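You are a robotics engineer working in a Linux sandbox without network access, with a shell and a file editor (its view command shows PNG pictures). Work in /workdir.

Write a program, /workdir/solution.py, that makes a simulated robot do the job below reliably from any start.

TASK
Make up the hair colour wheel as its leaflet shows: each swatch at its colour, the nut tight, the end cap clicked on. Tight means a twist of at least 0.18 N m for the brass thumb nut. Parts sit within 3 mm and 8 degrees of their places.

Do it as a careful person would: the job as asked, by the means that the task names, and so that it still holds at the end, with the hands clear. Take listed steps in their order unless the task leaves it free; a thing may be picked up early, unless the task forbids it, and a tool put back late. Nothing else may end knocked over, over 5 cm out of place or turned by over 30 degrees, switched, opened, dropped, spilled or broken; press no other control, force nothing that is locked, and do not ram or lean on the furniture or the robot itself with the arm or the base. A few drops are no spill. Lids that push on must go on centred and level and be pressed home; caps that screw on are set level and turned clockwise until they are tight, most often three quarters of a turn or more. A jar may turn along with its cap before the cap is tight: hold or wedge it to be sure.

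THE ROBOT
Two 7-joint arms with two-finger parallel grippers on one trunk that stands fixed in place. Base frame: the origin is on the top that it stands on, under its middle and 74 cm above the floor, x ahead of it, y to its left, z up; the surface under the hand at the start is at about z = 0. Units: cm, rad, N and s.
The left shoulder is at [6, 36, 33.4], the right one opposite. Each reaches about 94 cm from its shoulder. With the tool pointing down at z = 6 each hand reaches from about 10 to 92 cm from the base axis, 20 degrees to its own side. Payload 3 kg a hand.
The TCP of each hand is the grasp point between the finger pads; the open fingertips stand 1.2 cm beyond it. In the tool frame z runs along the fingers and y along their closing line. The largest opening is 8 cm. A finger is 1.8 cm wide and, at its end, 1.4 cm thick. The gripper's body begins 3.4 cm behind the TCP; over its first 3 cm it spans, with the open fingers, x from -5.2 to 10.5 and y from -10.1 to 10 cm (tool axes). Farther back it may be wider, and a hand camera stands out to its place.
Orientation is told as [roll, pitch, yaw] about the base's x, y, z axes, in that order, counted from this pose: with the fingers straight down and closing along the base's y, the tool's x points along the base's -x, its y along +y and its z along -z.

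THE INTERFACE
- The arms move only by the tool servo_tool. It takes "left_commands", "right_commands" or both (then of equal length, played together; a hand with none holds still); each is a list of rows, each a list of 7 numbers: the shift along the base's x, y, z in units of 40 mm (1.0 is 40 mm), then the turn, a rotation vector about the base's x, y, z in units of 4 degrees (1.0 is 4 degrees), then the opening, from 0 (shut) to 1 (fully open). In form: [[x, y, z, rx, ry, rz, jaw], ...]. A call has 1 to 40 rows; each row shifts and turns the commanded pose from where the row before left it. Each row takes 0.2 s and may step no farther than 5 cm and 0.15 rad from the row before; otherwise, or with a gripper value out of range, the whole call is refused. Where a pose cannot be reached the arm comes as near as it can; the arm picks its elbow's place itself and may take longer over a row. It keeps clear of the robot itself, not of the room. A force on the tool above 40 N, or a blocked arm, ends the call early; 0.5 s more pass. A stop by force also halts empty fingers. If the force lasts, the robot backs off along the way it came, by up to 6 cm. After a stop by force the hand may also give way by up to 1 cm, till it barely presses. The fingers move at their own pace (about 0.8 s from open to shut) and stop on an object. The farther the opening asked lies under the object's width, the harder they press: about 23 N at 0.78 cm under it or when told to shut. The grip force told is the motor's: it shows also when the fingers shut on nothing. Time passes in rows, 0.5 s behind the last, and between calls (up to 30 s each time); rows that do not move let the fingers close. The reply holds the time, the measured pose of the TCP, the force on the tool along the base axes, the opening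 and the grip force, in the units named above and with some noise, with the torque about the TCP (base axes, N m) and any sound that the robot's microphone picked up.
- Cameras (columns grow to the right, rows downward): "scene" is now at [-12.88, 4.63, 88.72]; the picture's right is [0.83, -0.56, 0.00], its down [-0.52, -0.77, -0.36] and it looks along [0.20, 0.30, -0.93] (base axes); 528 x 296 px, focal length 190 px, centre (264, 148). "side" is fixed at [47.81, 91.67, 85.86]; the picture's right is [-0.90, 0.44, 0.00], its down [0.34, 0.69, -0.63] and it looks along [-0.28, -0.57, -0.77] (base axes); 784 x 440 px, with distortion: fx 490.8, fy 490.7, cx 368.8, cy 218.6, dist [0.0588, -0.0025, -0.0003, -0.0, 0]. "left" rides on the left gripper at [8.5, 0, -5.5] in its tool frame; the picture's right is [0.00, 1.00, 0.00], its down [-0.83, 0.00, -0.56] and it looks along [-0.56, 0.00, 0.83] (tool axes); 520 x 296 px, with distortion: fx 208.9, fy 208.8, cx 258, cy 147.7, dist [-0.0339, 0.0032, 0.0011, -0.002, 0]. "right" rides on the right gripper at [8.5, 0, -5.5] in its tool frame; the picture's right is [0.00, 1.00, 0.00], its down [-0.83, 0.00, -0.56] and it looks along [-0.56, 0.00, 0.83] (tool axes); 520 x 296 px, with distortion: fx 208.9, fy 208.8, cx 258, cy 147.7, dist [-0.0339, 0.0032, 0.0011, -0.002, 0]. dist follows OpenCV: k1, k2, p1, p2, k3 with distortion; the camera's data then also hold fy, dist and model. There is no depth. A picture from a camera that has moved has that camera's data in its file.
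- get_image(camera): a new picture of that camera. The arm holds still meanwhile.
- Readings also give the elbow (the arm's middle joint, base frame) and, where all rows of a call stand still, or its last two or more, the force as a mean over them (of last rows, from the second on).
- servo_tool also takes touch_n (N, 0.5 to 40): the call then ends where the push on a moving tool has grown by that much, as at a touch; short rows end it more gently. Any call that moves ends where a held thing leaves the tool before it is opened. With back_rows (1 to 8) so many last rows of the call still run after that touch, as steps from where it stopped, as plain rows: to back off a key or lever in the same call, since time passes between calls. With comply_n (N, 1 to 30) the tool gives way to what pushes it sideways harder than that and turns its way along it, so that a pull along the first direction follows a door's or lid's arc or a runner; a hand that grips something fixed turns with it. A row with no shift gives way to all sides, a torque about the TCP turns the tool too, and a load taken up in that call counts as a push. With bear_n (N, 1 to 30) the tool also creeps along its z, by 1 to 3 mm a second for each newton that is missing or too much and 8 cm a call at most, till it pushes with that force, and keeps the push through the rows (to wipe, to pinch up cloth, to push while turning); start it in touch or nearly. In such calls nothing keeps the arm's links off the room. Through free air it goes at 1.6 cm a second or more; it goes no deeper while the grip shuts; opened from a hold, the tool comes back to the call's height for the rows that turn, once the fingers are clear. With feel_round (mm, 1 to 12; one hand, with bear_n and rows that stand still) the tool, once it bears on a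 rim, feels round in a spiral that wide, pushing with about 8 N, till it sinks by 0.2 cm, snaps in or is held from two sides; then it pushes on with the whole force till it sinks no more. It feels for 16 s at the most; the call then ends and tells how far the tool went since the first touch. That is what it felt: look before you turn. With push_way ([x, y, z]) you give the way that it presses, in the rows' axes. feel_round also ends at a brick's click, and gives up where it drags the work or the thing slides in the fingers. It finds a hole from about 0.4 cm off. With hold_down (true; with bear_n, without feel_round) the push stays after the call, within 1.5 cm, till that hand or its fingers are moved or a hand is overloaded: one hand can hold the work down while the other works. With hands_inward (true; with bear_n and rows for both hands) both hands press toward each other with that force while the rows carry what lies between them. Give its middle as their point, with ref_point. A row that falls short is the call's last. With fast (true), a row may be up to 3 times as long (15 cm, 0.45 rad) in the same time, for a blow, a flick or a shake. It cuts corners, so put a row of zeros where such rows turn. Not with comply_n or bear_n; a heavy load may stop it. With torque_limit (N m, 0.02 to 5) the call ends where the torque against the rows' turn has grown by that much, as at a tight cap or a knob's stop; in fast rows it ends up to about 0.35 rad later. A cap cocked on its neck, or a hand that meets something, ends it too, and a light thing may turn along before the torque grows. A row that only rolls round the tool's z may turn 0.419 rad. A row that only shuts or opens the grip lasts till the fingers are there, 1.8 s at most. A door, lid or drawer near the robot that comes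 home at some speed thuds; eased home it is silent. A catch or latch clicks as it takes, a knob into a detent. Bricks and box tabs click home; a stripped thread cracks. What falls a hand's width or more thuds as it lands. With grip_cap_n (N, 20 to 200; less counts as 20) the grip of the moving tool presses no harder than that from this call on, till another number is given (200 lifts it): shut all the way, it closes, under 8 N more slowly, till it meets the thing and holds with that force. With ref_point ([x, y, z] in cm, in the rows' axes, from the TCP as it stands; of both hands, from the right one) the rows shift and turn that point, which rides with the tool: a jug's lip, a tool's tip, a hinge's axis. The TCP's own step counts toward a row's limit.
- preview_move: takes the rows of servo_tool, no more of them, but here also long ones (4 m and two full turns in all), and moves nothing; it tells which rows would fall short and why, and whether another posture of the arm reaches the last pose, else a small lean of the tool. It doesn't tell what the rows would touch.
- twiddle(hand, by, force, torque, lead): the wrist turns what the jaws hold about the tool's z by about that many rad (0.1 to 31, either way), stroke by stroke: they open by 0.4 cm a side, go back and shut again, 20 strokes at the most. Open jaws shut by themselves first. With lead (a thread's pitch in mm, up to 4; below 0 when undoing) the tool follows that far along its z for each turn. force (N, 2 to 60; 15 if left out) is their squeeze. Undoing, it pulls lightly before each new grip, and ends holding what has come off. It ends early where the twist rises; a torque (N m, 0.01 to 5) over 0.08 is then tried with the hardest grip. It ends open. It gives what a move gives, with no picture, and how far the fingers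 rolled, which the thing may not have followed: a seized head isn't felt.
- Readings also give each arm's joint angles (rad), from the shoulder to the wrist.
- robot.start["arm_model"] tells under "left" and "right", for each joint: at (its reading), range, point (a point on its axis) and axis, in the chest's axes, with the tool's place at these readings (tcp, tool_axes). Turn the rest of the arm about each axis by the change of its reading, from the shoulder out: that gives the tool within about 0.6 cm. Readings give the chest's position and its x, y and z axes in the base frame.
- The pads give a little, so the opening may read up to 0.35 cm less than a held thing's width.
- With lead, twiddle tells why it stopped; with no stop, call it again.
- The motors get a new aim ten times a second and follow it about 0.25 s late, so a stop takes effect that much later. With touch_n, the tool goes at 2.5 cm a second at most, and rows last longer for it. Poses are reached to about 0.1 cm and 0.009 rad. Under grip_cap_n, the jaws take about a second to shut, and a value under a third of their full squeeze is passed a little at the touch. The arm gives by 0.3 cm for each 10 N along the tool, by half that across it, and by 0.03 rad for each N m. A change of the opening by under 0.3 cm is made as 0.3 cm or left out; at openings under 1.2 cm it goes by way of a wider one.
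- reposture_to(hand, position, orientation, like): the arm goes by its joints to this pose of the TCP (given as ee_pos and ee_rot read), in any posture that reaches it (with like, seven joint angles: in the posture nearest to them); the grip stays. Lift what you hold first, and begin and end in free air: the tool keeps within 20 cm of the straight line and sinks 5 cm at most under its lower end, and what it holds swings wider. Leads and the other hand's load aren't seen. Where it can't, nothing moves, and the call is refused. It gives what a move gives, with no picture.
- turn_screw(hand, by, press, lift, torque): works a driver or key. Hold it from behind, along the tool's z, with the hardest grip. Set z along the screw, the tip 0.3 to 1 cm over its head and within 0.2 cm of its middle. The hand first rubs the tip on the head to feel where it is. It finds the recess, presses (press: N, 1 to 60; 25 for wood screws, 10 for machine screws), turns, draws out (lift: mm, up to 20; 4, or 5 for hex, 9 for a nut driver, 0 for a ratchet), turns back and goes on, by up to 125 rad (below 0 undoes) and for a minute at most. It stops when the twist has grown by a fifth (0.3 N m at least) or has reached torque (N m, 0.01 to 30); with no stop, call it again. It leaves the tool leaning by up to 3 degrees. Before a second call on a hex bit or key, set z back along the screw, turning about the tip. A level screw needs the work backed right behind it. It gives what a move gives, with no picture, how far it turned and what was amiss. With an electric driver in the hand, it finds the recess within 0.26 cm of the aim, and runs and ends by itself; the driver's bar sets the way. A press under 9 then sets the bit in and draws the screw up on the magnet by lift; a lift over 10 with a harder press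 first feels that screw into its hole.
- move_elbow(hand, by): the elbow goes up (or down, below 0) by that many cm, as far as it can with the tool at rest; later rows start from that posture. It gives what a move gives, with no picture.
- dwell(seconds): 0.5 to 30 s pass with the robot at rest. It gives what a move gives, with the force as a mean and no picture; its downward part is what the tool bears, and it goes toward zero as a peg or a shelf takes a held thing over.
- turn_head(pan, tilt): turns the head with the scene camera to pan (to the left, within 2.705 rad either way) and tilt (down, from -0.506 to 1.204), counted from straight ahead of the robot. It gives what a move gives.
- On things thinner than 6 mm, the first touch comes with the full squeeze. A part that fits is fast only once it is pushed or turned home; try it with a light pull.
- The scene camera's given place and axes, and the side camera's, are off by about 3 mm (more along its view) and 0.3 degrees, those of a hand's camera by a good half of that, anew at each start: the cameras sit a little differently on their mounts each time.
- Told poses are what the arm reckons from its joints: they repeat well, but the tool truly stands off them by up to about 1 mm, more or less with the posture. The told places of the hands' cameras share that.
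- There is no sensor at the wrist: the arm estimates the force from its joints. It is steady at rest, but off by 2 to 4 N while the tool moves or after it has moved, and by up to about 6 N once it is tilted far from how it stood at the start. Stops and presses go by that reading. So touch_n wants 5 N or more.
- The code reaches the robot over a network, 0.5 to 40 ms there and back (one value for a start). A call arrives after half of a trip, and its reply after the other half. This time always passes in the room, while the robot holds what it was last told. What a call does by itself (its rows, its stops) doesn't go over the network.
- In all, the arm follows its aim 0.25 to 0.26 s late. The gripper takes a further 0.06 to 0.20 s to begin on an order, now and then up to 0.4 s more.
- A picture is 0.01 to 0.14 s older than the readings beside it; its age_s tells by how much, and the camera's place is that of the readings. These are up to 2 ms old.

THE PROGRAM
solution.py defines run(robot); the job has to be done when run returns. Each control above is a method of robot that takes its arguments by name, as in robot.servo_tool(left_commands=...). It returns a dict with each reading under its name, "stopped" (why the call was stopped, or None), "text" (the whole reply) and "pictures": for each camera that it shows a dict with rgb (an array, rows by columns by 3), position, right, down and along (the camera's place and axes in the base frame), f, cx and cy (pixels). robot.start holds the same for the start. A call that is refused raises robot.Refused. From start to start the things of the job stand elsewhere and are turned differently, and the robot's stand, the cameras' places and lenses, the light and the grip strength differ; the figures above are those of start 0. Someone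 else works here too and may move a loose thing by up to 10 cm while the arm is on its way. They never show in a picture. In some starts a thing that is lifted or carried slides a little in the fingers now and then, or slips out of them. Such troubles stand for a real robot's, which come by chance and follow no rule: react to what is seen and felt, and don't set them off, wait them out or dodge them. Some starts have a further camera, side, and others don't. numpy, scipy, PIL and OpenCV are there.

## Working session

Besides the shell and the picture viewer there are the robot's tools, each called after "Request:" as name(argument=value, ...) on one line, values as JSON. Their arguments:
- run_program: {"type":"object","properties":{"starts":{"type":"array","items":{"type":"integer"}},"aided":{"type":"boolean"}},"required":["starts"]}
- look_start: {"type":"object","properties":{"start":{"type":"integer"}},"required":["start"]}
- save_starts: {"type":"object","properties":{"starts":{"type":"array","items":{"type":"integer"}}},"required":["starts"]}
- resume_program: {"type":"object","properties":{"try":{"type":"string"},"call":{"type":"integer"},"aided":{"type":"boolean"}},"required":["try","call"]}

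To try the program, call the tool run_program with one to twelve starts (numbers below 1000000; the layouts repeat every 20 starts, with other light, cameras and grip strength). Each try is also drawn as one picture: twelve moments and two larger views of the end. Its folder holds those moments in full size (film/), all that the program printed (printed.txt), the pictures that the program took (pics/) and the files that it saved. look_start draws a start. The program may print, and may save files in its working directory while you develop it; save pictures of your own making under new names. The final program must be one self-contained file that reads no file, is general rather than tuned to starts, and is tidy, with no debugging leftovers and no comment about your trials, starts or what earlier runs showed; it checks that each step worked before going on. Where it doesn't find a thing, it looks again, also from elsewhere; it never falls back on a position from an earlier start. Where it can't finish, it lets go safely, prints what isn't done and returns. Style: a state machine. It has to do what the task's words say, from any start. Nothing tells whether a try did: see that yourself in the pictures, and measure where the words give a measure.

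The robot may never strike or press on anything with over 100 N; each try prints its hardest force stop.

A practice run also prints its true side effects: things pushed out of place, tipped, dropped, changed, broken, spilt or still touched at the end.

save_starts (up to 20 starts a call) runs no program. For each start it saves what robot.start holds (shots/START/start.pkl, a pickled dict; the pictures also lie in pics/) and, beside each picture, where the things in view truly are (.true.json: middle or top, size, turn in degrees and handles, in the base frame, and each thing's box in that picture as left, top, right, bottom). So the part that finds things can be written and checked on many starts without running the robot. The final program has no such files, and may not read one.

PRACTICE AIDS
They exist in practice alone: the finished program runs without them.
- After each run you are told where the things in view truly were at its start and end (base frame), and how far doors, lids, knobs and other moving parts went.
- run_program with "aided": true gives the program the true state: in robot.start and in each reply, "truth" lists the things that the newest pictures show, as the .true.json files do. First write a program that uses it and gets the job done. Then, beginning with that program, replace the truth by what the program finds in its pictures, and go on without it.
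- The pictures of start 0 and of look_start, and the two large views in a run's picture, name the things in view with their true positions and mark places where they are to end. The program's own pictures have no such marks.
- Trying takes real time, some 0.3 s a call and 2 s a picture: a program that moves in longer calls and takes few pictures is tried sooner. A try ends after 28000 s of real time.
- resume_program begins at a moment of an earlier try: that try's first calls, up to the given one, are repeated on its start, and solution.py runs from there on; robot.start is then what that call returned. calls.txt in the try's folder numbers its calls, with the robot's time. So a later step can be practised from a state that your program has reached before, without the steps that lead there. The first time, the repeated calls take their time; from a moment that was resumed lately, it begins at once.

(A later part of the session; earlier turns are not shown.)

```bash
cd /workdir; cat src/40_picture.py src/50_eyes.py; cat dev/mk.sh dev/sub.py dev/inject.py dev/watch.py
```

```text
# --------------------------------------------------------------------------------------
# Pictures from a hand's camera, and fitting known edges to them
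# --------------------------------------------------------------------------------------

def box(xs, ys, zs):
    return np.array([(x, y, z) for x in xs for y in ys for z in zs], float)


def chain(points):
    """The edges (n, 2, 3) that join a row of points."""
    points = np.asarray(points, float)
    return np.stack([points[:-1], points[1:]], 1)


def arc(radius, height, start=0.0, end=2 * np.pi, count=17):
    angles = np.linspace(start, end, count)
    return np.column_stack([radius * np.cos(angles), radius * np.sin(angles), np.full(count, height)])


def placed(points, poses):
    """Points of a model (..., 3), put at each of some poses (x, y, yaw, z)."""
    moved = np.einsum("nij,...j->n...i", rot_z(poses[:, 2]), points)
    return moved + poses[:, [0, 1, 3]].reshape(-1, *[1] * (moved.ndim - 2), 3)


def climb(score, start, steps, spans):
    """Maximises score(candidates, span) by trying ever finer grids round the best candidate."""
    best = np.array(start, float)
    grid = np.stack(np.meshgrid(*[np.arange(-2, 3) * step if step else [0] for step in steps]), -1)
    for level, span in enumerate(spans):
        candidates = best + grid.reshape(-1, len(best)) * 0.5 ** level
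        best = candidates[np.argmax(score(candidates, span))]
    return best


def smooth(tones, mask, usual):
    """The mean of the masked pixels round each pixel; far from them, the usual tones."""
    weights = mask.astype(np.float32)[..., None]
    sums = cv2.resize(np.dstack([tones * weights, weights]), None, fx=1 / 8, fy=1 / 8, interpolation=cv2.INTER_AREA)
    sums = cv2.resize(cv2.GaussianBlur(sums, (0, 0), 3.5), mask.shape[::-1])
    return ((sums[..., :3] + 1e-3 * usual) / (sums[..., 3:] + 1e-3)).astype(np.float32)


def both_fingers(points, gap):
    """Points given from one finger's pad, in the tool's frame for both fingers."""
    points = points + [0, gap / 2, 0]
    return [points, points * MIRROR]


FINGER_SOLIDS = (box((-1.1, 1.1), (-0.15, 1.7), (-0.8, 1.35)),
                 np.vstack([box((-1.2, 1.2), (0.7, 1.9), (-0.5,)), box((-1.4, 1.4), (1.2, 4.2), (-3.4,))]))


FINGER_EDGES = np.vstack([
    chain([(0.9, 0.1, 0.98), (0.9, 0.88, 0.98), (0.9, 0.88, -0.52), (-0.9, 0.88, -0.52), (-0.9, 0.1, -0.52)]),
    chain([(0.9, 0.88, 0.98), (0.9, 1.45, 0.98), (0.9, 1.45, -0.52)]),
    [[(0.9, 0.0, -0.52), (0.9, 0.88, -0.52)], [(0.9, 1.54, -0.52), (0.9, 2.54, -2.0)],
     [(-0.92, 0.76, -0.52), (-0.92, 1.53, -2.0)]]])
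# Colours are told as tones: the logarithms of brightness, red over green and green over blue.
TONE_AXES = np.array([[1 / 3, 1 / 3, 1 / 3], [1, -1, 0], [0, 1, -1]], np.float32)
WOOD = np.array([0.17, 0.21])
TABLE_SPOTS = box(np.arange(-5, 55), np.arange(-90, 100), (0,))
EDGE_WEIGHTS = np.array([1.0, 2.0, 2.0])
CELL = 0.2      # cm, of a picture that is laid flat


class Picture:
    def __init__(self, data, place, axes, gap):
        self.data, self.place, self.axes, self.gap = data, place, axes, gap
        self.origin = place + axes @ CAMERA_MOUNT
        self.frame = np.array([data["right"], data["down"], data["along"]], float)
        self.tones = np.log(cv2.GaussianBlur(data["rgb"].astype(np.float32), (0, 0), 0.6) + 15) @ TONE_AXES.T
        self.clear = np.zeros(self.tones.shape[:2], np.float32)     # 1 where the hand hides nothing
        self.clear[2:-2, 2:-2] = 1
        self.hues = self.tones - self.table_tones()

    def project(self, points):
        local = (points - self.origin) @ self.frame.T
        x, y = np.moveaxis(local[..., :2] / np.maximum(local[..., 2:], 1e-3), -1, 0)
        k1, k2, p1, p2, k3 = self.data.get("dist", np.zeros(5))
        square = np.minimum(x * x + y * y, 4)
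        bulge = 1 + square * (k1 + square * (k2 + square * k3))
        x, y = (x * bulge + 2 * p1 * x * y + p2 * (square + 2 * x * x),
                y * bulge + 2 * p2 * x * y + p1 * (square + 2 * y * y))
        pixels = np.stack([x * self.data["f"] + self.data["cx"],
                           y * self.data.get("fy", self.data["f"]) + self.data["cy"]], -1)
        return np.where(square[..., None] < 4, pixels, -1000).astype(np.float32)

    def table_tones(self):
        """What the bare table would look like at each pixel."""
        spots = self.sample(self.tones, self.project(TABLE_SPOTS))
        spots = spots[(abs(spots[:, 1:] - WOOD) < 0.12).all(1)]
        usual = np.median(spots, 0) if len(spots) else np.append(self.tones[..., 0].mean(), WOOD)
        bare = (abs(self.tones[..., 1:] - usual[1:]) < 0.06).all(2)
        return smooth(self.tones, bare, usual)

    def cover(self, corners):
        """The pixels that a convex solid covers."""
        pixels = self.project(corners)
        pixels = pixels[pixels[:, 0] > -1000].round().astype(np.int32)
        mask = np.zeros(self.clear.shape, np.uint8)
        return (cv2.fillConvexPoly(mask, cv2.convexHull(pixels), 1) if len(pixels) > 2 else mask) > 0

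    def hide(self, corners):
        self.clear[self.cover(corners)] = 0

    def mount_error(self):
        """How far the camera sits from its nominal place, in the tool's axes, judged by the fingers."""
        edges = self.place + np.vstack(both_fingers(FINGER_EDGES, self.gap)) @ self.axes.T
        error = climb(lambda shifts, span: self.contrast(edges - (shifts @ self.frame)[:, None, None], span),
                      np.zeros(3), (0.12, 0.12, 0.3), (3, 2, 1.2, 1, 1))
        return error @ self.frame @ self.axes

    def hide_fingers(self):
        for solid in FINGER_SOLIDS:
            for corners in both_fingers(solid, self.gap):
                self.hide(self.place + corners @ self.axes.T)

    @staticmethod
    def sample(image, pixels):
        values = cv2.remap(image, pixels.reshape(len(pixels), -1, 2).astype(np.float32), None, cv2.INTER_LINEAR)
        return values.reshape(pixels.shape[:-1] + image.shape[2:])

    def flat(self, image, middle, reach, cell=CELL):
        """An image laid on the level plane through a place, as far as reach along x (rows) and y."""
        xs, ys = (cell * np.arange(-count, count + 1) for count in (np.ones(2) * reach / cell).round())
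        grid = middle + np.stack(np.broadcast_arrays(xs[:, None], ys, 0), -1)
        return self.sample(image, self.project(grid)), grid

    def contrast(self, edges, span):
        """How well each set of edges (sets, n, 2, 3) lies on steps of colour, taken span pixels to either side."""
        share = np.linspace(0.15, 0.85, 5)[:, None]
        pixels = self.project(edges[:, :, :1] * (1 - share) + edges[:, :, 1:] * share)
        run = pixels[:, :, -1:] - pixels[:, :, :1]
        length = np.linalg.norm(run, axis=3, keepdims=True) + 1e-6
        across = span * run[..., ::-1] * [1, -1] / length
        step = self.sample(self.tones, pixels + across) - self.sample(self.tones, pixels - across)
        seen = (self.sample(self.clear, pixels + across) * self.sample(self.clear, pixels - across)).min((0, 2))
        size = np.linalg.norm(step.mean(2) * EDGE_WEIGHTS, axis=2)
        weight = seen * np.sqrt(length.mean((0, 2, 3)))
        return size / (size + 0.3) @ weight / (weight.sum() + 1e-6)


# --------------------------------------------------------------------------------------
# Keeping the scene up to date
# --------------------------------------------------------------------------------------

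TABLE_X = (-9.0, 66.0)
# The most doubt of a sighting: of a part whose place is known, of a missing one, and of one on the wheel.
SURE, LIKELY, POSSIBLE = 0.45, 0.65, 0.85
SHOWN, SHOWN_ALL_ROUND = 0.2, 0.27      # the least fitness of a part that is there, in one picture and in several


class Overview(NamedTuple):
    """A picture from above the wheel, the hand that took it and where the wheel stood."""
    picture: Picture
    hand: str
    wheel: Pose


class Eyes:
    def __init__(self, arms, room, scene):
        self.arms, self.room, self.scene = arms, room, scene
        self.mount_errors = {hand: [] for hand in HANDS}
        self.fresh = []         # pictures not yet taken stock of
        self.blanks = []        # (part, place) where a closer look did not show it
        self.before = None      # the overview from when all was last well with the wheel
        for hand in HANDS:
            self.develop(hand, arms.reading["pictures"][hand])

    def develop(self, hand, data, empty=True):
        picture = Picture(data, self.arms.place(hand), self.arms.axes(hand), self.arms.gap(hand))
        if empty and picture.gap > 2 and len(self.mount_errors[hand]) < 9:
            self.mount_errors[hand].append(picture.mount_error())
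        picture.origin = picture.origin + picture.axes @ np.median(self.mount_errors[hand], 0)
        picture.hide_fingers()
        return picture

    def look(self, hand, empty=True):
        return self.develop(hand, self.arms.robot.get_image(camera=hand)["pictures"][hand], empty)

    def glance(self, hand):
        self.fresh.append(self.look(hand))

    def note_wheel(self, found, least_fit):
        fit, pose = found
        if fit > least_fit:
            self.scene.wheel, self.room.post = pose, pose.place
        return fit > least_fit

    def find_layout(self):
        """Finds the wheel and its leaflet in the fresh pictures; tells whether they are there."""
        wheels = [find_wheel(picture, np.array([28, picture.origin[1]]), (26, 30)) for picture in self.fresh]
        if not self.note_wheel(max(wheels, key=lambda found: found[0], default=(0, None)), 0.45):
            return False
        fit, leaflet = find_leaflet(self.fresh, self.scene.wheel)
        self.room.leaflet = leaflet if fit > 0.4 else None
        return fit > 0.4

    def locate_wheel(self, hand, held=None):
        """Measures the wheel anew, past a part that is held at a pose; tells whether it was seen."""
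        picture = self.look(hand, empty=held is None)
        for corners in SHAPES[held[0], 0].solids if held else ():
            picture.hide(held[1].carry(1.2 * corners - 0.2 * UP))
        return (self.note_wheel(find_wheel(picture, self.scene.wheel.place, 2), 0.25)
                or self.note_wheel(find_wheel(picture, self.scene.wheel.place, 14), 0.2))

    def overview(self, hand):
        picture = self.look(hand)
        self.note_wheel(find_wheel(picture, self.scene.wheel.place, 4), 0.4)
        return Overview(picture, hand, self.scene.wheel)

    def doubt(self, sighting):
        """A sighting is more doubtful where it has failed before, and where another part is known to lie."""
        failures = sum(part == sighting.part and np.linalg.norm(place - sighting.pose.place) < 2
                       for part, place in self.blanks)
        taken = sighting.part not in self.scene.loose and any(
            sighting.overlaps(part, pose) for part, pose in self.scene.loose.items())
        return sighting.doubt + 0.15 * failures + 0.2 * taken

    def forget(self, part):
        self.blanks.append((part, self.scene.loose.pop(part).place))

    def find_on_wheel(self, overview, part):
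        """Notes a part that an overview shows on the wheel, where there was nothing before."""
        chart = Chart.of_change(overview.picture, overview.wheel, self.before.picture, self.before.wheel)
        best = min((sighting for sighting in chart.sightings([part], part)
                    if np.linalg.norm(sighting.pose.place - overview.wheel.place) < WHEEL_RADIUS + 2),
                   key=self.doubt, default=None)
        if best and self.doubt(best) < POSSIBLE:
            self.scene.loose[part] = best.pose

    def sightings(self, picture, middle, reach, sought=None):
        """Loose parts on the table round a place."""
        wheel = self.scene.wheel.place
        wanted = [part for part in PARTS if part not in self.scene.fitted]
        return [sighting for sighting in Chart.of_table(picture, middle, reach).sightings(wanted, sought)
                for place in [sighting.pose.place]
                if np.linalg.norm(place - wheel) > WHEEL_RADIUS and abs(place - wheel)[1] < WORK_SPAN
                and TABLE_X[0] < place[0] < TABLE_X[1] and from_pedestal(place)[0] > 7
                and self.room.leaflet_gap(place) > 0.3]

    def sort_out(self, sightings):
        """Gives each part its best sighting, the surest first, and each thing to one part only."""
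        chosen = {}
        for sighting in sorted(sightings, key=self.doubt):
            if sighting.part not in chosen and not any(sighting.overlaps(part, rival.pose)
                                                       for part, rival in chosen.items()):
                chosen[sighting.part] = sighting
        for part, best in chosen.items():
            known, pictures = self.scene.loose.get(part), [best.picture]
            if self.doubt(best) > (SURE if known else LIKELY) or known and (known.roll or known.on_wheel):
                continue
            poses = [sighting.pose for sighting in sightings if sighting.part == part
                     and sighting.picture is best.picture and sighting.overlaps(part, best.pose)]
            self.scene.loose[part] = max((refine(pictures, part, pose) for pose in poses + [known] if pose),
                                         key=lambda pose: fitness(pictures, part, pose))

    def take_stock(self, sought=None):
        """Notes the loose parts that the fresh pictures show; a sought one may have tipped over."""
        self.sort_out([sighting for picture in self.fresh
                       for sighting in self.sightings(picture, picture.origin, picture.origin[2], sought)])
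        self.fresh = []

    def confirm(self, pictures, part, pose):
        """Notes a part at a pose if some close pictures show it there, else as missing."""
        if fitness(pictures, part, pose) < (SHOWN_ALL_ROUND if len(pictures) > 1 else SHOWN):
            self.forget(part)
            raise Setback("it is not where it seemed to be")
        self.scene.loose[part] = pose
        return pose

    def locate(self, hand, part):
        """Measures a loose part, and its neighbours, from close by."""
        picture = self.look(hand)
        self.sort_out(self.sightings(picture, self.scene.loose[part].place, 11))
        return self.confirm([picture], part, refine([picture], part, self.scene.loose[part]))

    def examine(self, pictures, part):
        """Makes out from some close pictures how a part lies."""
        near = self.scene.loose[part]
        beyond_rim = cdist(part.footprint(near)[:, :2], [self.scene.wheel.place[:2]]) - WHEEL_RADIUS
        levels = [0.0] if beyond_rim.max() > -2 else []
        if beyond_rim.min() < 1.5:
            levels += list(np.arange(PLATE_TOP - 0.3, (part.seat if beyond_rim.min() < -7 else 1.6) + 1.5, 1.4))
        pose = make_out(pictures, part, near, levels)
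        return self.confirm(pictures, part, pose if pose.on_wheel else pose._replace(place=pose.place * [1, 1, 0]))
#!/bin/bash
cd /workdir; (cat src/[0-9]*.py; cat dev/log.py; cat) > solution.py; cat src/[0-9]*.py > dev/sol.py
def sub(f,a,b,n=1):
    f='/workdir/src/'+f if '/' not in f else f
    s=open(f).read();assert s.count(a)>=1,(f,a);assert n==0 or s.count(a)==n,(f,a,s.count(a));open(f,'w').write(s.replace(a,b))
def between(f,a,b,new):
    f='/workdir/src/'+f if '/' not in f else f
    s=open(f).read();assert s.count(a)==1,(f,a,s.count(a));i=s.index(a);j=s.index(b,i+1) if b else len(s);open(f,'w').write(s[:i]+new+s[j:])
# dev only: lets parts fall on their way, to practise the recovery
_Job=Job
class Job(_Job):
    fallen=set()
    def carry(s):
        rng=s.__dict__.setdefault('rng',np.random.default_rng(int(1e3*np.mean(s.arms.robot.start['pictures']['left']['rgb']))))
        if s.part not in s.fallen and rng.random()<(.45 if s.part.is_swatch else .8):
            s.fallen.add(s.part);A=s.arms;W=s.scene.wheel.place
            spot=W+rng.uniform(2,13.5)*heading(rng.uniform(0,7)) if rng.random()<.6 else (W+A.place(s.hand))*[.5,.5,0]+[*rng.normal(0,3,2),0]
            for _ in range(30):
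                ax=Rotation.from_rotvec(rng.normal(0,.2,3)).as_matrix()@tool_axes(rng.uniform(0,7),s.plan.grasp.lean);path=[(spot+rng.uniform(9.5,14)*UP,ax)]*2
                if s.planner.cost(s.hand,path)<4: break
            A.go(s.hand,path);A.set_jaw(s.hand,5);s.offset=None;A.call('dwell',seconds=1.5)
            raise Setback('DROPPED')
        s.fallen.add(s.part)
        return super().carry()
# dev only: the real Eyes, with the truth (if given) used for logging alone
def tname(n): return {'sleeve':'spacer sleeve','disc':'clamp disc','nut':'brass thumb nut','cap':'pink end cap'}.get(n,n+' hair swatch')
def tpose(part,t):
    a=np.radians(t['yaw']+90);p=np.array([*t['centre'][:2],t['foot_top_z'][0]])
    return Pose(p-2.2*heading(a),a) if part.is_swatch else Pose(p)
import inspect as _ins
_Eyes=Eyes
class Eyes(_Eyes):
    T={}
    def look(s,hand,empty=True):
        st=_ins.stack(0);who=st[1].function;n=JOB.part.name if JOB.part else ''
        s.arms.robot.tag={'glance':{'survey':'view'}.get(st[2].function,st[2].function+' '+n),'locate':'hover '+n,'locate_wheel':'wheel '+n,'overview':'over-'+st[2].function+' '+n,'look_round':{'check':'round'}.get(st[2].function,'examine')+' '+n}.get(who,who)
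        r=s.arms.robot.get_image(camera=hand);s.now={t['name']:t for t in r.get('truth') or []};s.T=s.T|s.now
        t=s.now.get(tname(n))
        if t: print('     TRUE',s.arms.robot.tag,t['centre'],t['yaw'],t['tilt'],t['foot_top_z'])
        return s.develop(hand,r['pictures'][hand],empty)
    def err(s,p,q):
        t=s.T.get(tname(p.name))
        if not t: return None
        e=q.carry(p.tipped(np.array([2.2*p.is_swatch,0,p.height/2]),q.roll))-t['centre']
        a=np.degrees(abs(wrap(q.yaw-tpose(p,t).yaw))) if p.is_swatch and t['tilt']<30 else 0
        return np.linalg.norm(e[:2]),e[2],a,abs(t['tilt']-(0,90,180,90)[q.roll])>40 and not(p==SLEEVE and t['tilt']>140 and q.roll==0),t['tilt']
    def sort_out(s,S):
        old=dict(s.scene.loose);super().sort_out(S)
        for p,q in s.scene.loose.items():
            e=s.err(p,q)
            if q is not old.get(p) and e and(e[0]>1 or e[2]>15): print('!! missee',s.arms.robot.n,p.name,q.place.round(1),np.round(e,1))
    def confirm(s,P,p,q):
        e=s.err(p,q);f=fitness(P,p,q);m=f'{s.arms.robot.n} {p.name} n{len(P)} r{q.roll} {q.place.round(1)} f{f:.2f}'+(f' e{e[0]:.1f},{e[1]:.1f} t{e[4]}{" WRONG" if e[3] else ""}' if e else '')
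        print('!! see' if f<.27 or e and(e[0]>.5 or e[3] or e[2]>12) else '     SEE',m)
        return super().confirm(P,p,q)
    def locate(s,hand,part):
        g=JOB.plan.grasp;print('     PLAN',part.name,g.hand,np.degrees(g[1:4]).round(),'drag' if g.drags else 'right' if JOB.plan.release else 'fetch' if g.deep else 'direct',JOB.plan.stage and JOB.plan.stage.place.round(1),'room',round(JOB.planner.hand_room(part,s.scene.loose[part],g),2));return super().locate(hand,part)
    def find_on_wheel(s,P,p):
        super().find_on_wheel(P,p);t=s.T.get(tname(p.name));q=s.scene.loose.get(p)
        on=t and np.linalg.norm(t['centre'][:2]-s.scene.wheel.place[:2])<13.5
        if on or q: print('!! onwheel' if not(on and q) or s.err(p,q)[0]>2.5 else '     onwheel',s.arms.robot.n,p.name,t and t['centre'],q and np.round(s.err(p,q) or 0,1))
_sits=sits_at
def sits_at(P,p,home):
    ok=_sits(P,p,home);E=JOB.eyes;W=E.T.get('colour wheel base');t=E.T.get(tname(p.name));q=refine(P,p,home);f=fitness(P,p,q)
    print('     SITS' if p.is_swatch or f>.36 else '!! sits',E.arms.robot.n,p.name,ok,(q.place-home.place).round(2),round(f,2))
    if W and t:
        h=p.home(Pose(np.array([*W['centre'][:2],0]),np.radians(W['yaw']+90)));d=(tpose(p,t).place-h.place)@rot_z(h.yaw)
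        if (abs(d).max()>.25 or 3<t['tilt']<177)==ok: print('!! seat',E.arms.robot.n,p.name,'passed' if ok else 'astray',d.round(2),t['tilt'])
    return ok
def begin(robot):
    global JOB
    robot=Spy(robot)
    for h in HANDS:
        if h not in robot.start.setdefault('pictures',{}): robot.start['pictures'][h]=robot._r.get_image(camera=h)['pictures'][h]
    JOB=Job.__new__(Job);JOB.part=None;JOB.__init__(robot);return JOB
def run(robot):
    t0=time.time();begin(robot).run()
    print('!! real',round(time.time()-t0),'sim',JOB.arms.reading['t'])
```

```bash
cd /workdir; ls runs | tail -8; cat dev/log.py; cat dev/c.sh; cat dev/data.py; cat dev/s3.py dev/s4.py dev/s5.py dev/s6.py dev/plan_t.py
```

```text
040_start0
040_start11
040_start12
040_start2
041_start11
041_start12
041_start19
041_start6

import pickle, time, builtins
import threading, os, faulthandler
faulthandler.dump_traceback_later(2400, exit=True)
_LOG=open('log.txt','w',buffering=1)
def print(*a,**k):
    builtins.print(*a,**k,file=_LOG)
    if a and not str(a[0]).startswith(' '): builtins.print(*a,**k)
class Spy:
    """dev only: logs calls and saves pictures"""
    def __init__(s,r): s._r=r; s.start=r.start; s.Refused=r.Refused; s.n=0; s.last=r.start; s.tag=''
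    def __getattr__(s,name):
        def f(**kw):
            s.n+=1
            try: r=getattr(s._r,name)(**kw)
            except s.Refused as e: print(f'  #{s.n} {name} REFUSED {e}',{k:np.round(v,2).tolist() for k,v in kw.items() if k in('position','orientation','like')}); raise
            h=kw.get('hand') or ('left' if 'left_commands' in kw else 'right')
            if name=='get_image':
                pickle.dump((r['pictures'][kw['camera']],{k:v for k,v in s.last.items() if k not in('pictures','arm_model')}|{'truth':r.get('truth'),'tag':s.tag,'hand':kw['camera']}),open(f'p{s.n:04d}.pkl','wb')); print(f'  #{s.n} pic {kw["camera"]} {s.tag}')
            elif name=='preview_move':
                if 'short' in r['text']: print(f'  #{s.n} preview',r['text'])
            else:
                s.last=r
                ex=[l for l in r['text'].split('\n') if not l.startswith(('left_','right_','t:','chest','head','left joints','right joints','stops so far'))]
                o={k:(round(v,2) if isinstance(v,float) else v) for k,v in kw.items() if not k.endswith('commands') and k not in('hand','position','orientation','like')}
                dq=f" dq {np.abs(np.array(r[h+'_joint angles'])-kw['like']).max():.2f}" if 'like' in kw else ''
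                print(f"  #{s.n} t{r['t']} {name[:5]} {h[0]} {o or ''} p{r[h+'_ee_pos']} r{r[h+'_ee_rot']} F{r[h+'_force']} T{r[h+'_ft_torque']} g{r[h+'_finger_gap']} q{np.round(r[h+'_joint angles'],1).tolist()}{dq} {' | '.join(ex)}".replace(', ',','))
            return r
        return f
#!/bin/bash
sed 's/ T\[[^]]*\]//; s/; the commanded pose.*//; s/the force on the tool changed by as much as was asked/TOUCH/; s/ (left hand)//; s/ (right hand)//; s/stopped in row/row/; s/{.touch_n.: 7.0}/tn/; s/np.float64//g; s/the force on the tool passed its limit at/LIMIT/' | { if [ -z "$1" ]; then sed 's/ q\[[^]]*\]//'; else cat; fi; } | cut -c1-${2:-200}
import glob,pickle,os,numpy as np
def index(pat='03[01]*'):
    """list of (file, tag)"""
    out=[]
    for d in sorted(glob.glob('/workdir/runs/'+pat)):
        for l in open(d+'/log.txt') if os.path.exists(d+'/log.txt') else ():
            w=l.split()
            if len(w)>2 and w[1]=='pic': out.append((f'{d}/p{int(w[0][1:]):04d}.pkl',' '.join(w[3:])))
    return out
def load(f): return pickle.load(open(f,'rb'))
from vis import *
import time,sys
# make_out on the recorded triples, from a rough guess
I=index('039*');rng=np.random.default_rng(0);k=0
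while k<len(I):
    f,t=I[k]
    if not(t.startswith('examine') and [x[1] for x in I[k:k+3]]==[t]*3): k+=1;continue
    L=[cal(g) for g,_ in I[k:k+3]];k+=3;p=BY[t.split()[1]];T={}
    for P in L: T|=P.T
    if tname(p.name) not in T: continue
    tr=T[tname(p.name)];c=np.array(tr['centre']);key=(f.split('/')[-2],p.name,*c.round())
    if key in globals().setdefault('seen',set()): continue
    seen.add(key)
    mid=np.mean([P.place for P in L],0);m=SHAPES[p,0].middle
    if np.linalg.norm((mid-c)[:2])>6: continue
    d=c[:2]-mid[:2];yaw=np.radians(tr['yaw']+90)+rng.normal(0,.1)+np.pi*rng.integers(2)
    near=Pose(np.append(c[:2]+rng.normal(0,.6,2),1.6*(mid[2]>8.5))-m*heading(yaw),yaw)
    W=T.get('colour wheel base');b=np.linalg.norm(near.place[:2]-W['centre'][:2])-12.8 if W else 9
    levels=[0]*int(b>-4)+[*np.arange(1.3,p.seat+1.5,1.4)]*int(b<3);t0=time.time()
    q=make_out(L,p,near,levels);e=q.carry(p.tipped(np.array([m,0,p.height/2]),q.roll))-c
    print(f[-22:],p.name,'b%.1f'%b,'tilt',tr['tilt'],'r',q.roll,'e',e.round(1),'f%.2f'%fitness(L,p,q),'%.0fs'%(time.time()-t0),flush=True)
from vis import *
import sys
seen=set()
for d in sorted({f.split('/')[-2] for f,t in index('0[34][09]*') if t.startswith('over-search')}):
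    I=index(d);before=None;V=[cal(f) for f,t in I if t=='view'][:5]
    room=Room();W0=twheel([P for P in V if 'colour wheel base' in P.T][0]);room.leaflet=find_leaflet(V,W0)[1];room.post=W0.place;T={}
    for P in V: T|=P.T
    for k,(f,t) in enumerate(I):
        if t.startswith('over-survey') or t.startswith('over-check'): before=f
        if not t.startswith('over-search'): continue
        p=BY[t.split()[1]];P=cal(f);L=[P]+[cal(g) for g,u in I[k+1:k+3] if u.startswith('search')]
        for Q in L: T|=Q.T
        c=np.array(T[tname(p.name)]['centre']);key=(d,p.name,*(c/2).round())
        if key in seen or 'colour wheel base' not in P.T: continue
        seen.add(key);B=cal(before);W=find_wheel(P,twheel(P).place,3)[1];WB=find_wheel(B,twheel(B).place,3)[1]
        err=lambda s:np.linalg.norm((s.pose.carry([SHAPES[p,0].middle,0,0])-c)[:2])
        others=[q for q in PARTS[PARTS.index(p)+1:]]
        def lap(s): return any(s.overlaps(Sighting(0,q,tpose(q,T[tname(q.name)]),None)) for q in others if tname(q.name) in T)
        S1=[s for s in Chart.of_change(P,W,B,WB).sightings([p],p) if np.linalg.norm(s.pose.place-W.place)<14.8]
        S2=[s for Q in L for s in Chart.of_table(Q,Q.origin,Q.origin[2]).sightings([p],p) if np.linalg.norm(s.pose.place-W.place)>12.8 and abs(s.pose.place[1]-W.place[1])<57 and -9<s.pose.place[0]<66 and from_pedestal(s.pose.place)[0]>7 and room.leaflet_gap(s.pose.place)>.3]
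        def fm(S):
            g=min([s for s in S if err(s)<3],key=lambda s:s.doubt,default=None);b=min([s for s in S if err(s)>=3],key=lambda s:s.doubt+.25*lap(s),default=None)
            return (f'good {g.doubt:.2f} e{err(g):.1f} r{g.pose.roll}' if g else ' '*17)+(f' bad {b.doubt+.25*lap(b):.2f} r{b.pose.roll} {b.pose.place[:2].round()}' if b else '')
        print(d[:3]+d[9:],f[-8:-4],f'{p.name:6s} r{np.linalg.norm(c[:2]-W.place[:2]):4.1f} t{T[tname(p.name)]["tilt"]:3.0f}',' W:',f'{fm(S1):42s}',' T:',fm(S2),flush=True)
from vis import *
import collections
R=collections.defaultdict(list);ims=[]
for f,t in index('0[34]*'):
    w=t.split()
    if len(w)<2 or w[1] not in('sleeve','disc') or w[0] not in('wheel','check','round'): continue
    P=cal(f);p=BY[w[1]]
    if 'colour wheel base' not in P.T: continue
    Wt=twheel(P)
    if np.linalg.norm((P.place-Wt.place)[:2])>2 or w[0]=='wheel' and p==DISC: continue
    h=p.home(Wt);q=refine([P],p,h);R[t].append((round(fitness([P],p,q),2),round(sharpness(P,p,q),2),round(np.linalg.norm(q.place-h.place),2)))
    if p==SLEEVE and len(R[t])<9: ims.append(cv2.resize(crop(P,q.carry(outline(P,SHAPES[p,0],q)),4,centre=h.place+.8*UP,half=30),(200,200)))
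for k,v in R.items(): print(k,len(v),np.array(sorted(v)).T.tolist())
while len(ims)%8: ims.append(ims[0]*0)
cv2.imwrite('/workdir/a.png',np.vstack([np.hstack(ims[i:i+8]) for i in range(0,len(ims),8)]))
from vis import *
B=cal('/workdir/runs/041_start19/p0372.pkl');P=cal('/workdir/runs/041_start19/p0528.pkl')
W=find_wheel(P,twheel(P).place,3)[1];WB=find_wheel(B,twheel(B).place,3)[1]
C=Chart.of_change(P,W,B,WB);print(C.blobs())
for i,j,d in C.blobs():
    for r in range(4):
        for fit,q in C.matches(BY['orange'],r,i,j): print(r,round(fit,2),q,oddness(P,[BY['orange']],q))
cv2.imwrite('/workdir/a.png',np.hstack([cv2.resize((C.marks*127+128).astype(np.uint8),(500,500))[...,None].repeat(3,2),cv2.resize(np.clip(P.hues*150+128,0,255).astype(np.uint8),(880,500))]))
from sol import *
from layouts import truth
import sys,time
def tname(n): return {'sleeve':'spacer sleeve','disc':'clamp disc','nut':'brass thumb nut','cap':'pink end cap'}.get(n,n+' hair swatch')
def tpose(part,t):
    a=np.radians(t['yaw']+90);p=np.array([*t['centre'][:2],t['foot_top_z'][0]])
    return Pose(p-2.2*heading(a),a) if part.is_swatch else Pose(p)
def world(s):
    T=truth(s);room=Room();sc=Scene();W=T['colour wheel base'];sc.wheel=Pose(np.array([*W['centre'][:2],0]),np.radians(W['yaw']+90));room.post=sc.wheel.place
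    L=T.get('wheel leaflet',{'centre':[52,47.5],'yaw':-92.6});a=np.radians(L['yaw']+90);room.leaflet=Pose(np.array([*L['centre'][:2],0])-9.65*heading(a),a)
    for p in PARTS: sc.loose[p]=tpose(p,T[tname(p.name)])
    return room,sc
if __name__=='__main__':
  for s in map(int,sys.argv[1:]):
    room,sc=world(s);P=Planner(room,sc);h='left';out=[];t0=time.time()
    for p in PARTS:
        for k in range(5):
            try: pl=P.plan(p,h,0.0)
            except Setback as e: out.append(f'!!{p.name} {sc.loose[p].place[:2].round()} {e}');break
            g=pl.grasp;h=g.hand;pose=sc.loose[p];fr=P.hand_room(p,pose,g)
            s1=room.stances(h,g.table_path(p,pose),PARKED)[1].max()
            if pl.stage is not None:
                out.append(('DRAG' if g.drags else '')+f'F:{p.name}/{h[0]} L{np.degrees(g.lean):.0f} k{np.degrees(g.skew):.0f} s{s1:.1f} f{fr:.1f}');sc.loose[p]=pl.stage
            else:
                hm=p.home(sc.wheel);s2=room.stances(h,g.wheel_path(p,hm if p.is_swatch else Pose(hm.place,pl.spin)),PARKED)[1].max()
                if min(s1,s2)<0.8 or fr<.5: out.append(f'{p.name}/{h[0]} L{np.degrees(g.lean):.0f} s{s1:.1f},{s2:.1f} f{fr:.1f}')
                break
        del sc.loose[p];sc.fitted.append(p)
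    print(s,f'{time.time()-t0:.0f}s',' | '.join(out),flush=True)
```

```bash
cd /workdir; grep -n "held up" runs/041_start11/log.txt | head -3; n=$(grep -n "held up" runs/041_start11/log.txt | head -1 | cut -d: -f1); sed -n "$((n-22)),$((n+6))p" runs/041_start11/log.txt | dev/c.sh q 330
```

```text
406:red: the left hand is held up
411:red: the left hand is held up
415:red: the left hand is held up
  #315 pic right examine red
     TRUE examine red [31.6, 20.9, 1.1] 102.0 19 [-0.2, 2.3]
  #316 t620.6 repos r  p[30.9,21.63,9.34] r[0.002,0.0,-0.349] F[1.8,1.6,0.2] g8.0 q[1.2,0.6,-0.0,1.9,0.0,0.7,1.5] dq 0.00 
  #317 pic right examine red
     TRUE examine red [31.6, 20.9, 1.1] 102.0 19 [-0.2, 2.3]
     SEE 317 red n3 r0 [33.8 21.3  0. ] f0.57 e0.1,-0.3 t19
  #318 t639.2 repos r  p[59.05,-23.77,39.29] r[-0.024,-0.166,0.038] F[0.2,0.7,-0.7] g8.0 q[-0.3,-0.2,0.5,2.1,0.0,1.0,0.2] dq 0.03 
  #319 t640.9 repos r  p[44.42,-67.64,41.1] r[-0.068,-0.054,-0.386] F[0.4,0.7,-0.2] g8.0 q[-0.9,-0.2,0.2,2.1,0.0,1.2,-0.3] dq 0.04 
  #320 t642.8 repos r  p[4.58,-80.69,42.51] r[0.009,0.0,-0.796] F[0.0,1.6,0.7] g8.0 q[-1.6,-0.4,0.0,2.2,0.0,1.3,-0.8] dq 0.02 
  #321 t643.7 servo l  p[4.75,80.67,42.46] r[-0.004,0.007,0.801] F[0.9,-0.3,-0.6] g0.0 q[-1.6,-0.4,0.0,2.2,0.0,1.3,-0.8] 
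  #322 t645.9 repos l  p[41.8,59.28,22.63] r[0.005,0.112,0.147] F[1.6,-0.4,0.1] g0.0 q[-0.8,-0.2,0.2,2.5,-0.0,0.9,-0.4] dq 0.03 
  #323 t648.0 repos l  p[34.37,20.95,7.85] r[0.002,0.178,-0.52] F[3.0,-2.0,0.8] g0.0 q[0.1,0.0,0.4,2.8,-0.1,0.4,0.0] dq 0.02 
     PLAN red left [137.  10.   0.] drag [22.8 21.3  0. ] room 0.52
  #324 pic left hover red
     TRUE hover red [31.6, 20.9, 1.1] 102.0 19 [-0.2, 2.3]
     SEE 324 red n1 r0 [33.7 21.4  0. ] f0.62 e0.1,-0.3 t19
  #326 t650.7 servo l tn p[34.02,21.24,4.2] r[-0.002,0.171,-0.47] F[-0.1,-1.2,1.1] g0.0 q[0.1,0.2,0.3,2.8,-0.2,0.3,0.2] 
  #327 t653.8 servo l tn p[34.02,21.28,3.37] r[-0.002,0.171,-0.47] F[0.5,-1.0,1.3] g0.0 q[0.1,0.2,0.3,2.8,-0.3,0.3,0.2] row 13: TOUCH
  #328 t662.3 servo l {'bear_n': 6,'push_way': [-0.0,-0.0,-1.0]} p[22.75,21.33,2.96] r[0.007,0.177,-0.956] F[0.9,-1.0,5.6] g0.0 q[0.3,0.1,0.2,3.1,-0.8,0.2,0.3] 
  #329 t663.0 servo l  p[22.75,21.32,2.97] r[0.005,0.178,-0.956] F[1.5,-1.0,2.0] g0.0 q[0.3,0.1,0.2,3.1,-0.8,0.2,0.3] left hand out of reach,approached as far as the arm can: row 1 (row 1: joint 4 at its end (1 is at the shoulder); short by 1.5 cm and 0.0 rad)
  #330 t663.7 servo l  p[22.76,21.32,2.97] r[0.005,0.178,-0.956] F[1.4,-1.1,1.5] g0.0 q[0.3,0.1,0.2,3.1,-0.8,0.2,0.3] left hand out of reach,approached as far as the arm can: row 1 (row 1: joint 4 at its end (1 is at the shoulder); short by 1.7 cm and 0.0 rad)
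  #331 t664.4 servo l  p[22.76,21.32,2.97] r[0.005,0.178,-0.956] F[1.7,-1.0,1.2] g0.0 q[0.3,0.1,0.2,3.1,-0.8,0.2,0.3] left hand out of reach,approached as far as the arm can: row 1 (row 1: joint 4 at its end (1 is at the shoulder); short by 1.7 cm and 0.0 rad)
red: the left hand is held up
  #332 t665.3 servo l  p[22.76,21.32,2.97] r[0.005,0.178,-0.956] F[1.5,-0.8,0.3] g1.01 q[0.3,0.1,0.2,3.1,-0.8,0.2,0.3] 
  #333 t666.0 servo l  p[22.76,21.32,2.97] r[0.005,0.178,-0.956] F[1.5,-0.7,0.3] g1.01 q[0.3,0.1,0.2,3.1,-0.8,0.2,0.3] left hand out of reach,approached as far as the arm can: row 1 (row 1: joint 4 at its end (1 is at the shoulder); short by 2.0 cm and 0.0 rad)
  #334 t666.7 servo l  p[22.76,21.32,2.97] r[0.005,0.178,-0.956] F[1.6,-0.7,0.3] g1.01 q[0.3,0.1,0.2,3.1,-0.8,0.2,0.3] left hand out of reach,approached as far as the arm can: row 1 (row 1: joint 4 at its end (1 is at the shoulder); short by 2.0 cm and 0.0 rad)
  #335 t667.5 servo l  p[22.76,21.32,2.97] r[0.005,0.178,-0.956] F[1.6,-0.8,0.3] g1.01 q[0.3,0.1,0.2,3.1,-0.8,0.2,0.3] left hand out of reach,approached as far as the arm can: row 1 (row 1: joint 4 at its end (1 is at the shoulder); short by 2.0 cm and 0.0 rad)
red: the left hand is held up
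  #336 t668.2 servo l  p[22.76,21.32,2.97] r[0.005,0.178,-0.956] F[1.5,-0.6,0.4] g1.01 q[0.3,0.1,0.2,3.1,-0.8,0.2,0.3] left hand out of reach,approached as far as the arm can: row 1 (row 1: joint 4 at its end (1 is at the shoulder); short by 2.0 cm and 0.0 rad)
```

```bash
cd /workdir; n=$(grep -n "held up" runs/041_start6/log.txt | head -1 | cut -d: -f1); sed -n "$((n-16)),$((n+2))p" runs/041_start6/log.txt | dev/c.sh q 330; grep -n "PLAN\|TRUE hover\|^[a-z]" runs/041_start6/log.txt | tail -42 | cut -c1-150
```

```text
  #198 pic right examine black
     TRUE examine black [40.3, 29.7, 1.0] -5.0 113 [-0.5, 2.5]
!! see 198 black n3 r0 [40.7 32.1  0. ] f0.29 e1.6,-0.2 t113 WRONG
  #199 t413.4 servo r  p[36.94,31.9,7.79] r[0.0,0.002,-2.095] F[0.1,-0.4,-0.8] g0.0 q[1.1,0.9,0.1,1.3,-0.1,0.9,-3.0] 
  #200 t414.9 repos r  p[46.22,35.85,31.55] r[-0.068,0.716,-2.566] F[1.0,-2.1,-1.3] g0.0 q[1.4,0.7,-0.4,1.5,-0.2,0.4,-2.5] dq 0.07 
  #201 t417.0 repos r  p[38.04,31.61,7.3] r[-0.002,0.698,-2.967] F[1.2,-2.3,1.5] g0.0 q[1.6,0.9,-0.5,1.6,-0.6,0.4,-1.5] dq 0.04 
     PLAN black right [-832.   40.    0.] drag [29.7 32.1  0. ] room 3.2
  #202 pic right hover black
     TRUE hover black [40.3, 29.7, 1.0] -5.0 113 [-0.5, 2.5]
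!! see 202 black n1 r0 [41.1 32.   0. ] f0.25 e1.8,-0.2 t113 WRONG
  #204 t419.7 servo r tn p[39.98,31.85,4.08] r[0.002,0.694,-3.053] F[1.7,-1.9,0.9] g0.0 q[1.5,1.1,-0.5,1.4,-0.5,0.5,-1.5] 
  #205 t422.9 servo r tn p[40.48,31.89,3.31] r[0.002,0.694,-3.051] F[0.5,-1.1,0.9] g0.0 q[1.5,1.1,-0.5,1.4,-0.5,0.5,-1.5] row 13: TOUCH
  #206 t431.5 servo r {'bear_n': 6,'push_way': [-0.0,-0.0,-1.0]} p[29.31,31.9,1.49] r[0.0,0.7,-2.531] F[5.8,-2.5,4.7] g0.0 q[1.7,1.0,-0.6,1.7,-0.8,0.0,-1.4] right hand out of reach,approached as far as the arm can: row 40 (row 40: the arm would meet the robot's body; short by 0.1 cm and 0.0 rad)
  #207 t432.4 servo r  p[29.27,31.89,1.54] r[0.0,0.698,-2.531] F[2.7,-3.0,0.7] g0.0 q[1.7,1.0,-0.6,1.7,-0.8,0.0,-1.4] right hand out of reach,approached as far as the arm can: row 1 (row 1: the arm would meet the robot's body; short by 1.4 cm and 0.0 rad)
  #208 t433.1 servo r  p[29.28,31.89,1.58] r[0.0,0.699,-2.532] F[2.7,-3.0,0.6] g0.0 q[1.7,1.0,-0.6,1.7,-0.8,0.0,-1.4] right hand out of reach,approached as far as the arm can: row 1 (row 1: the arm would meet the robot's body; short by 1.5 cm and 0.0 rad)
  #209 t433.9 servo r  p[29.29,31.88,1.57] r[0.0,0.699,-2.532] F[2.6,-3.1,0.6] g0.0 q[1.7,1.0,-0.6,1.7,-0.8,0.0,-1.4] right hand out of reach,approached as far as the arm can: row 1 (row 1: the arm would meet the robot's body; short by 1.5 cm and 0.0 rad)
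black: the right hand is held up
  #210 t434.8 servo r  p[29.29,31.88,1.57] r[0.0,0.699,-2.532] F[2.7,-3.0,0.5] g1.01 q[1.7,1.0,-0.6,1.7,-0.8,0.0,-1.4] 
  #211 t435.5 servo r  p[29.29,31.88,1.57] r[0.0,0.699,-2.53] F[2.7,-3.0,0.5] g1.01 q[1.7,1.0,-0.6,1.7,-0.8,0.0,-1.4] right hand out of reach,approached as far as the arm can: row 1 (row 1: the arm would meet the robot's body; short by 1.9 cm and 0.0 rad)
30:     PLAN sleeve left [100.  45.   0.] fetch [32.  54.2  0. ] room 2.45
32:     TRUE hover sleeve [14.2, 45.9, 0.8] -32.0 0 [0.0, 1.6]
47:     PLAN sleeve left [220.   0.   0.] direct None room 3.07
49:     TRUE hover sleeve [31.9, 54.3, 0.8] -110.0 0 [0.0, 1.6]
51:sleeve: it has moved
54:     PLAN sleeve left [340.   0.   0.] direct None room 2.12
56:     TRUE hover sleeve [31.9, 54.3, 0.8] -110.0 0 [0.0, 1.6]
101:     PLAN black right [0. 0. 0.] direct None room 1.99
103:     TRUE hover black [21.8, -0.1, 0.8] -112.0 1 [0.0, 1.6]
113:black: DROPPED
149:     PLAN black right [-78.  40.   0.] drag [37.4 32.1  0. ] room 3.32
151:     TRUE hover black [40.3, 27.3, 1.0] -91.0 90 [-0.5, 2.6]
174:     PLAN black right [-76.  40.   0.] drag [37.5 33.2  0. ] room 3.32
176:     TRUE hover black [40.4, 28.4, 1.0] -95.0 90 [-0.5, 2.6]
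199:     PLAN black right [-438.   40.    0.] drag [36.8 32.7  0. ] room 3.32
201:     TRUE hover black [40.5, 29.2, 1.0] -92.0 90 [-0.5, 2.6]
224:     PLAN black right [-799.   40.    0.] drag [37. 33.  0.] room 3.32
226:     TRUE hover black [40.6, 29.4, 1.0] -90.0 90 [-0.5, 2.6]
249:     PLAN black right [-832.   40.    0.] drag [29.7 32.1  0. ] room 3.2
251:     TRUE hover black [40.3, 29.7, 1.0] -5.0 113 [-0.5, 2.5]
259:black: the right hand is held up
264:black: the right hand is held up
268:black: the right hand is held up
272:black: the right hand is held up
276:black: the right hand is held up
280:black: the right hand is held up
284:black: the right hand is held up
288:black: the right hand is held up
292:black: the right hand is held up
296:black: the right hand is held up
300:black: the right hand is held up
304:black: the right hand is held up
308:black: the right hand is held up
```

```bash
cd /workdir; sed -n "149,160p;174,184p" runs/041_start6/log.txt | dev/c.sh "" 230; cat dev/vis.py; grep -n "SEE\|see" runs/041_start6/log.txt | tail -12
```

```text
     PLAN black right [-78.  40.   0.] drag [37.4 32.1  0. ] room 3.32
  #126 pic right hover black
     TRUE hover black [40.3, 27.3, 1.0] -91.0 90 [-0.5, 2.6]
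!! see 126 black n1 r1 [40.7 29.5  0. ] f0.42 e0.7,0.0 t90
  #128 t250.3 servo r tn p[39.6,29.34,4.19] r[0.003,0.698,-2.817] F[0.1,-3.6,1.2] g0.0 
  #129 t254.1 servo r tn p[40.11,29.35,3.18] r[-0.005,0.702,-2.824] F[0.9,-3.7,1.1] g0.0 row 16: TOUCH
  #130 t258.0 servo r {'bear_n': 6,'push_way': [-0.0,-0.0,-1.0]} p[37.0,32.04,1.85] r[-0.003,0.694,-2.967] F[1.2,-3.1,-0.3] g0.0 
  #131 t259.2 servo r  p[34.8,31.59,7.29] r[0.009,0.702,-2.965] F[0.9,-4.0,0.1] g0.0 
  #132 t263.1 repos r  p[41.58,-14.58,38.2] r[-0.246,-0.181,1.014] F[0.4,-0.6,1.3] g0.0 dq 0.01 
  #133 t266.3 repos r  p[37.39,31.0,7.84] r[-0.002,0.002,0.353] F[0.7,-1.5,0.8] g0.0 dq 0.02 
  #134 t267.8 servo r  p[37.4,30.98,7.82] r[-0.002,0.002,0.353] F[0.4,-0.9,1.1] g8.01 
  #135 pic right examine black
     PLAN black right [-76.  40.   0.] drag [37.5 33.2  0. ] room 3.32
  #145 pic right hover black
     TRUE hover black [40.4, 28.4, 1.0] -95.0 90 [-0.5, 2.6]
     SEE 145 black n1 r1 [40.6 30.7  0. ] f0.48 e0.1,0.0 t90
  #147 t293.4 servo r tn p[39.61,30.43,4.11] r[0.001,0.698,-2.981] F[1.0,-2.3,1.6] g0.0 
  #148 t297.1 servo r tn p[40.06,30.56,3.17] r[0.001,0.698,-2.981] F[0.1,-3.1,1.7] g0.0 row 15: TOUCH
  #149 t300.8 servo r {'bear_n': 6,'push_way': [-0.0,-0.0,-1.0]} p[37.28,32.97,1.52] r[0.003,0.701,-2.967] F[3.6,-8.6,8.8] g0.0 
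  #150 t302.1 servo r  p[34.6,32.8,7.05] r[-0.002,0.701,-2.964] F[0.7,-0.8,1.0] g0.0 
  #151 t305.4 repos r  p[33.15,21.07,32.44] r[0.032,-0.056,1.37] F[1.6,-1.0,-1.4] g0.0 dq 0.01 
  #152 t308.4 repos r  p[37.41,32.07,7.81] r[-0.004,-0.002,-0.349] F[0.5,-3.2,-1.0] g0.0 dq 0.02 
  #153 t309.9 servo r  p[37.41,32.07,7.82] r[-0.002,-0.002,-0.349] F[0.6,-3.1,-1.0] g7.98 
from sol import *
from data import index,load
def pic(f):
    c,r=load(f);h=r['hand'];R=Rotation.from_euler('xyz',r[h+'_ee_rot']).as_matrix()@TOOL_DOWN
    P=Picture(c,np.array(r[h+'_ee_pos']),R,r[h+'_finger_gap']);P.r=r;P.hand=h;P.f=f;P.T={t['name']:t for t in r.get('truth') or []};return P
def crop(P,edges,sc=5,pad=10,col=(0,255,0),centre=None,half=None):
    u=P.project(edges);ok=(u[...,0]>-999).all(1);u=u[ok]
    if centre is None: lo=np.maximum(u.reshape(-1,2).min(0)-pad,0).astype(int);hi=(u.reshape(-1,2).max(0)+pad).astype(int)
    else: c=P.project(centre).astype(int);lo=np.maximum(c-half,0);hi=lo+2*half
    im=cv2.resize(P.data['rgb'][lo[1]:hi[1],lo[0]:hi[0],::-1],None,fx=sc,fy=sc,interpolation=cv2.INTER_CUBIC)
    for a,b in ((u-lo+.5)*sc-.5).round().astype(int): cv2.line(im,tuple(a),tuple(b),col,1)
    return im
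import pickle,os
_M=pickle.load(open('mounts.pkl','rb')) if os.path.exists('mounts.pkl') else {}
def cal(f):
    P=pic(f);k=(f.split('/')[-2],P.hand)
    if k not in _M:
        L=[pic(g) for g,t in index(k[0]) if t=='view' or t.startswith(('hover','check'))];L=[Q for Q in L if Q.hand==P.hand][:9]
        E=np.array([Q.mount_error() for Q in L]);_M[k]=np.median(E,0);pickle.dump(_M,open('mounts.pkl','wb'))
        if abs(E-_M[k]).max()>.12: print('mount outlier',k,(E-_M[k])[abs(E-_M[k]).max(1)>.12].round(2))
    P.origin=P.origin+P.axes@_M[k];P.hide_fingers();return P
def tname(n): return {'sleeve':'spacer sleeve','disc':'clamp disc','nut':'brass thumb nut','cap':'pink end cap'}.get(n,n+' hair swatch')
def tpose(part,t):
    a=np.radians(t['yaw']+90);p=np.array([*t['centre'][:2],t['foot_top_z'][0]])
    return Pose(p-2.2*heading(a),a) if part.is_swatch else Pose(p)
def twheel(P):
    W=P.T['colour wheel base'];return Pose(np.array([*W['centre'][:2],0]),np.radians(W['yaw']+90))
BY={p.name:p for p in PARTS}
np.set_printoptions(precision=3,suppress=True,linewidth=200)
57:     SEE 49 sleeve n1 r0 [32.  54.3  0. ] f0.47 e0.1,0.0 t0
104:     SEE 89 black n1 r0 [19.8  0.8  0. ] f0.56 e0.0,0.0 t1
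142:     SEE 119 black n3 r1 [40.5 29.5  0. ] f0.49 e0.1,0.0 t90
152:!! see 126 black n1 r1 [40.7 29.5  0. ] f0.42 e0.7,0.0 t90
170:     SEE 141 black n3 r1 [40.6 30.6  0. ] f0.54 e0.0,0.0 t90
177:     SEE 145 black n1 r1 [40.6 30.7  0. ] f0.48 e0.1,0.0 t90
195:     SEE 160 black n3 r1 [40.6 31.4  0. ] f0.53 e0.0,0.0 t90
202:     SEE 164 black n1 r1 [40.7 31.4  0. ] f0.50 e0.1,0.0 t90
220:     SEE 179 black n3 r1 [40.7 31.6  0. ] f0.54 e0.1,0.0 t90
227:     SEE 183 black n1 r1 [40.7 31.7  0. ] f0.49 e0.3,0.0 t90
245:!! see 198 black n3 r0 [40.7 32.1  0. ] f0.29 e1.6,-0.2 t113 WRONG
252:!! see 202 black n1 r0 [41.1 32.   0. ] f0.25 e1.8,-0.2 t113 WRONG
```

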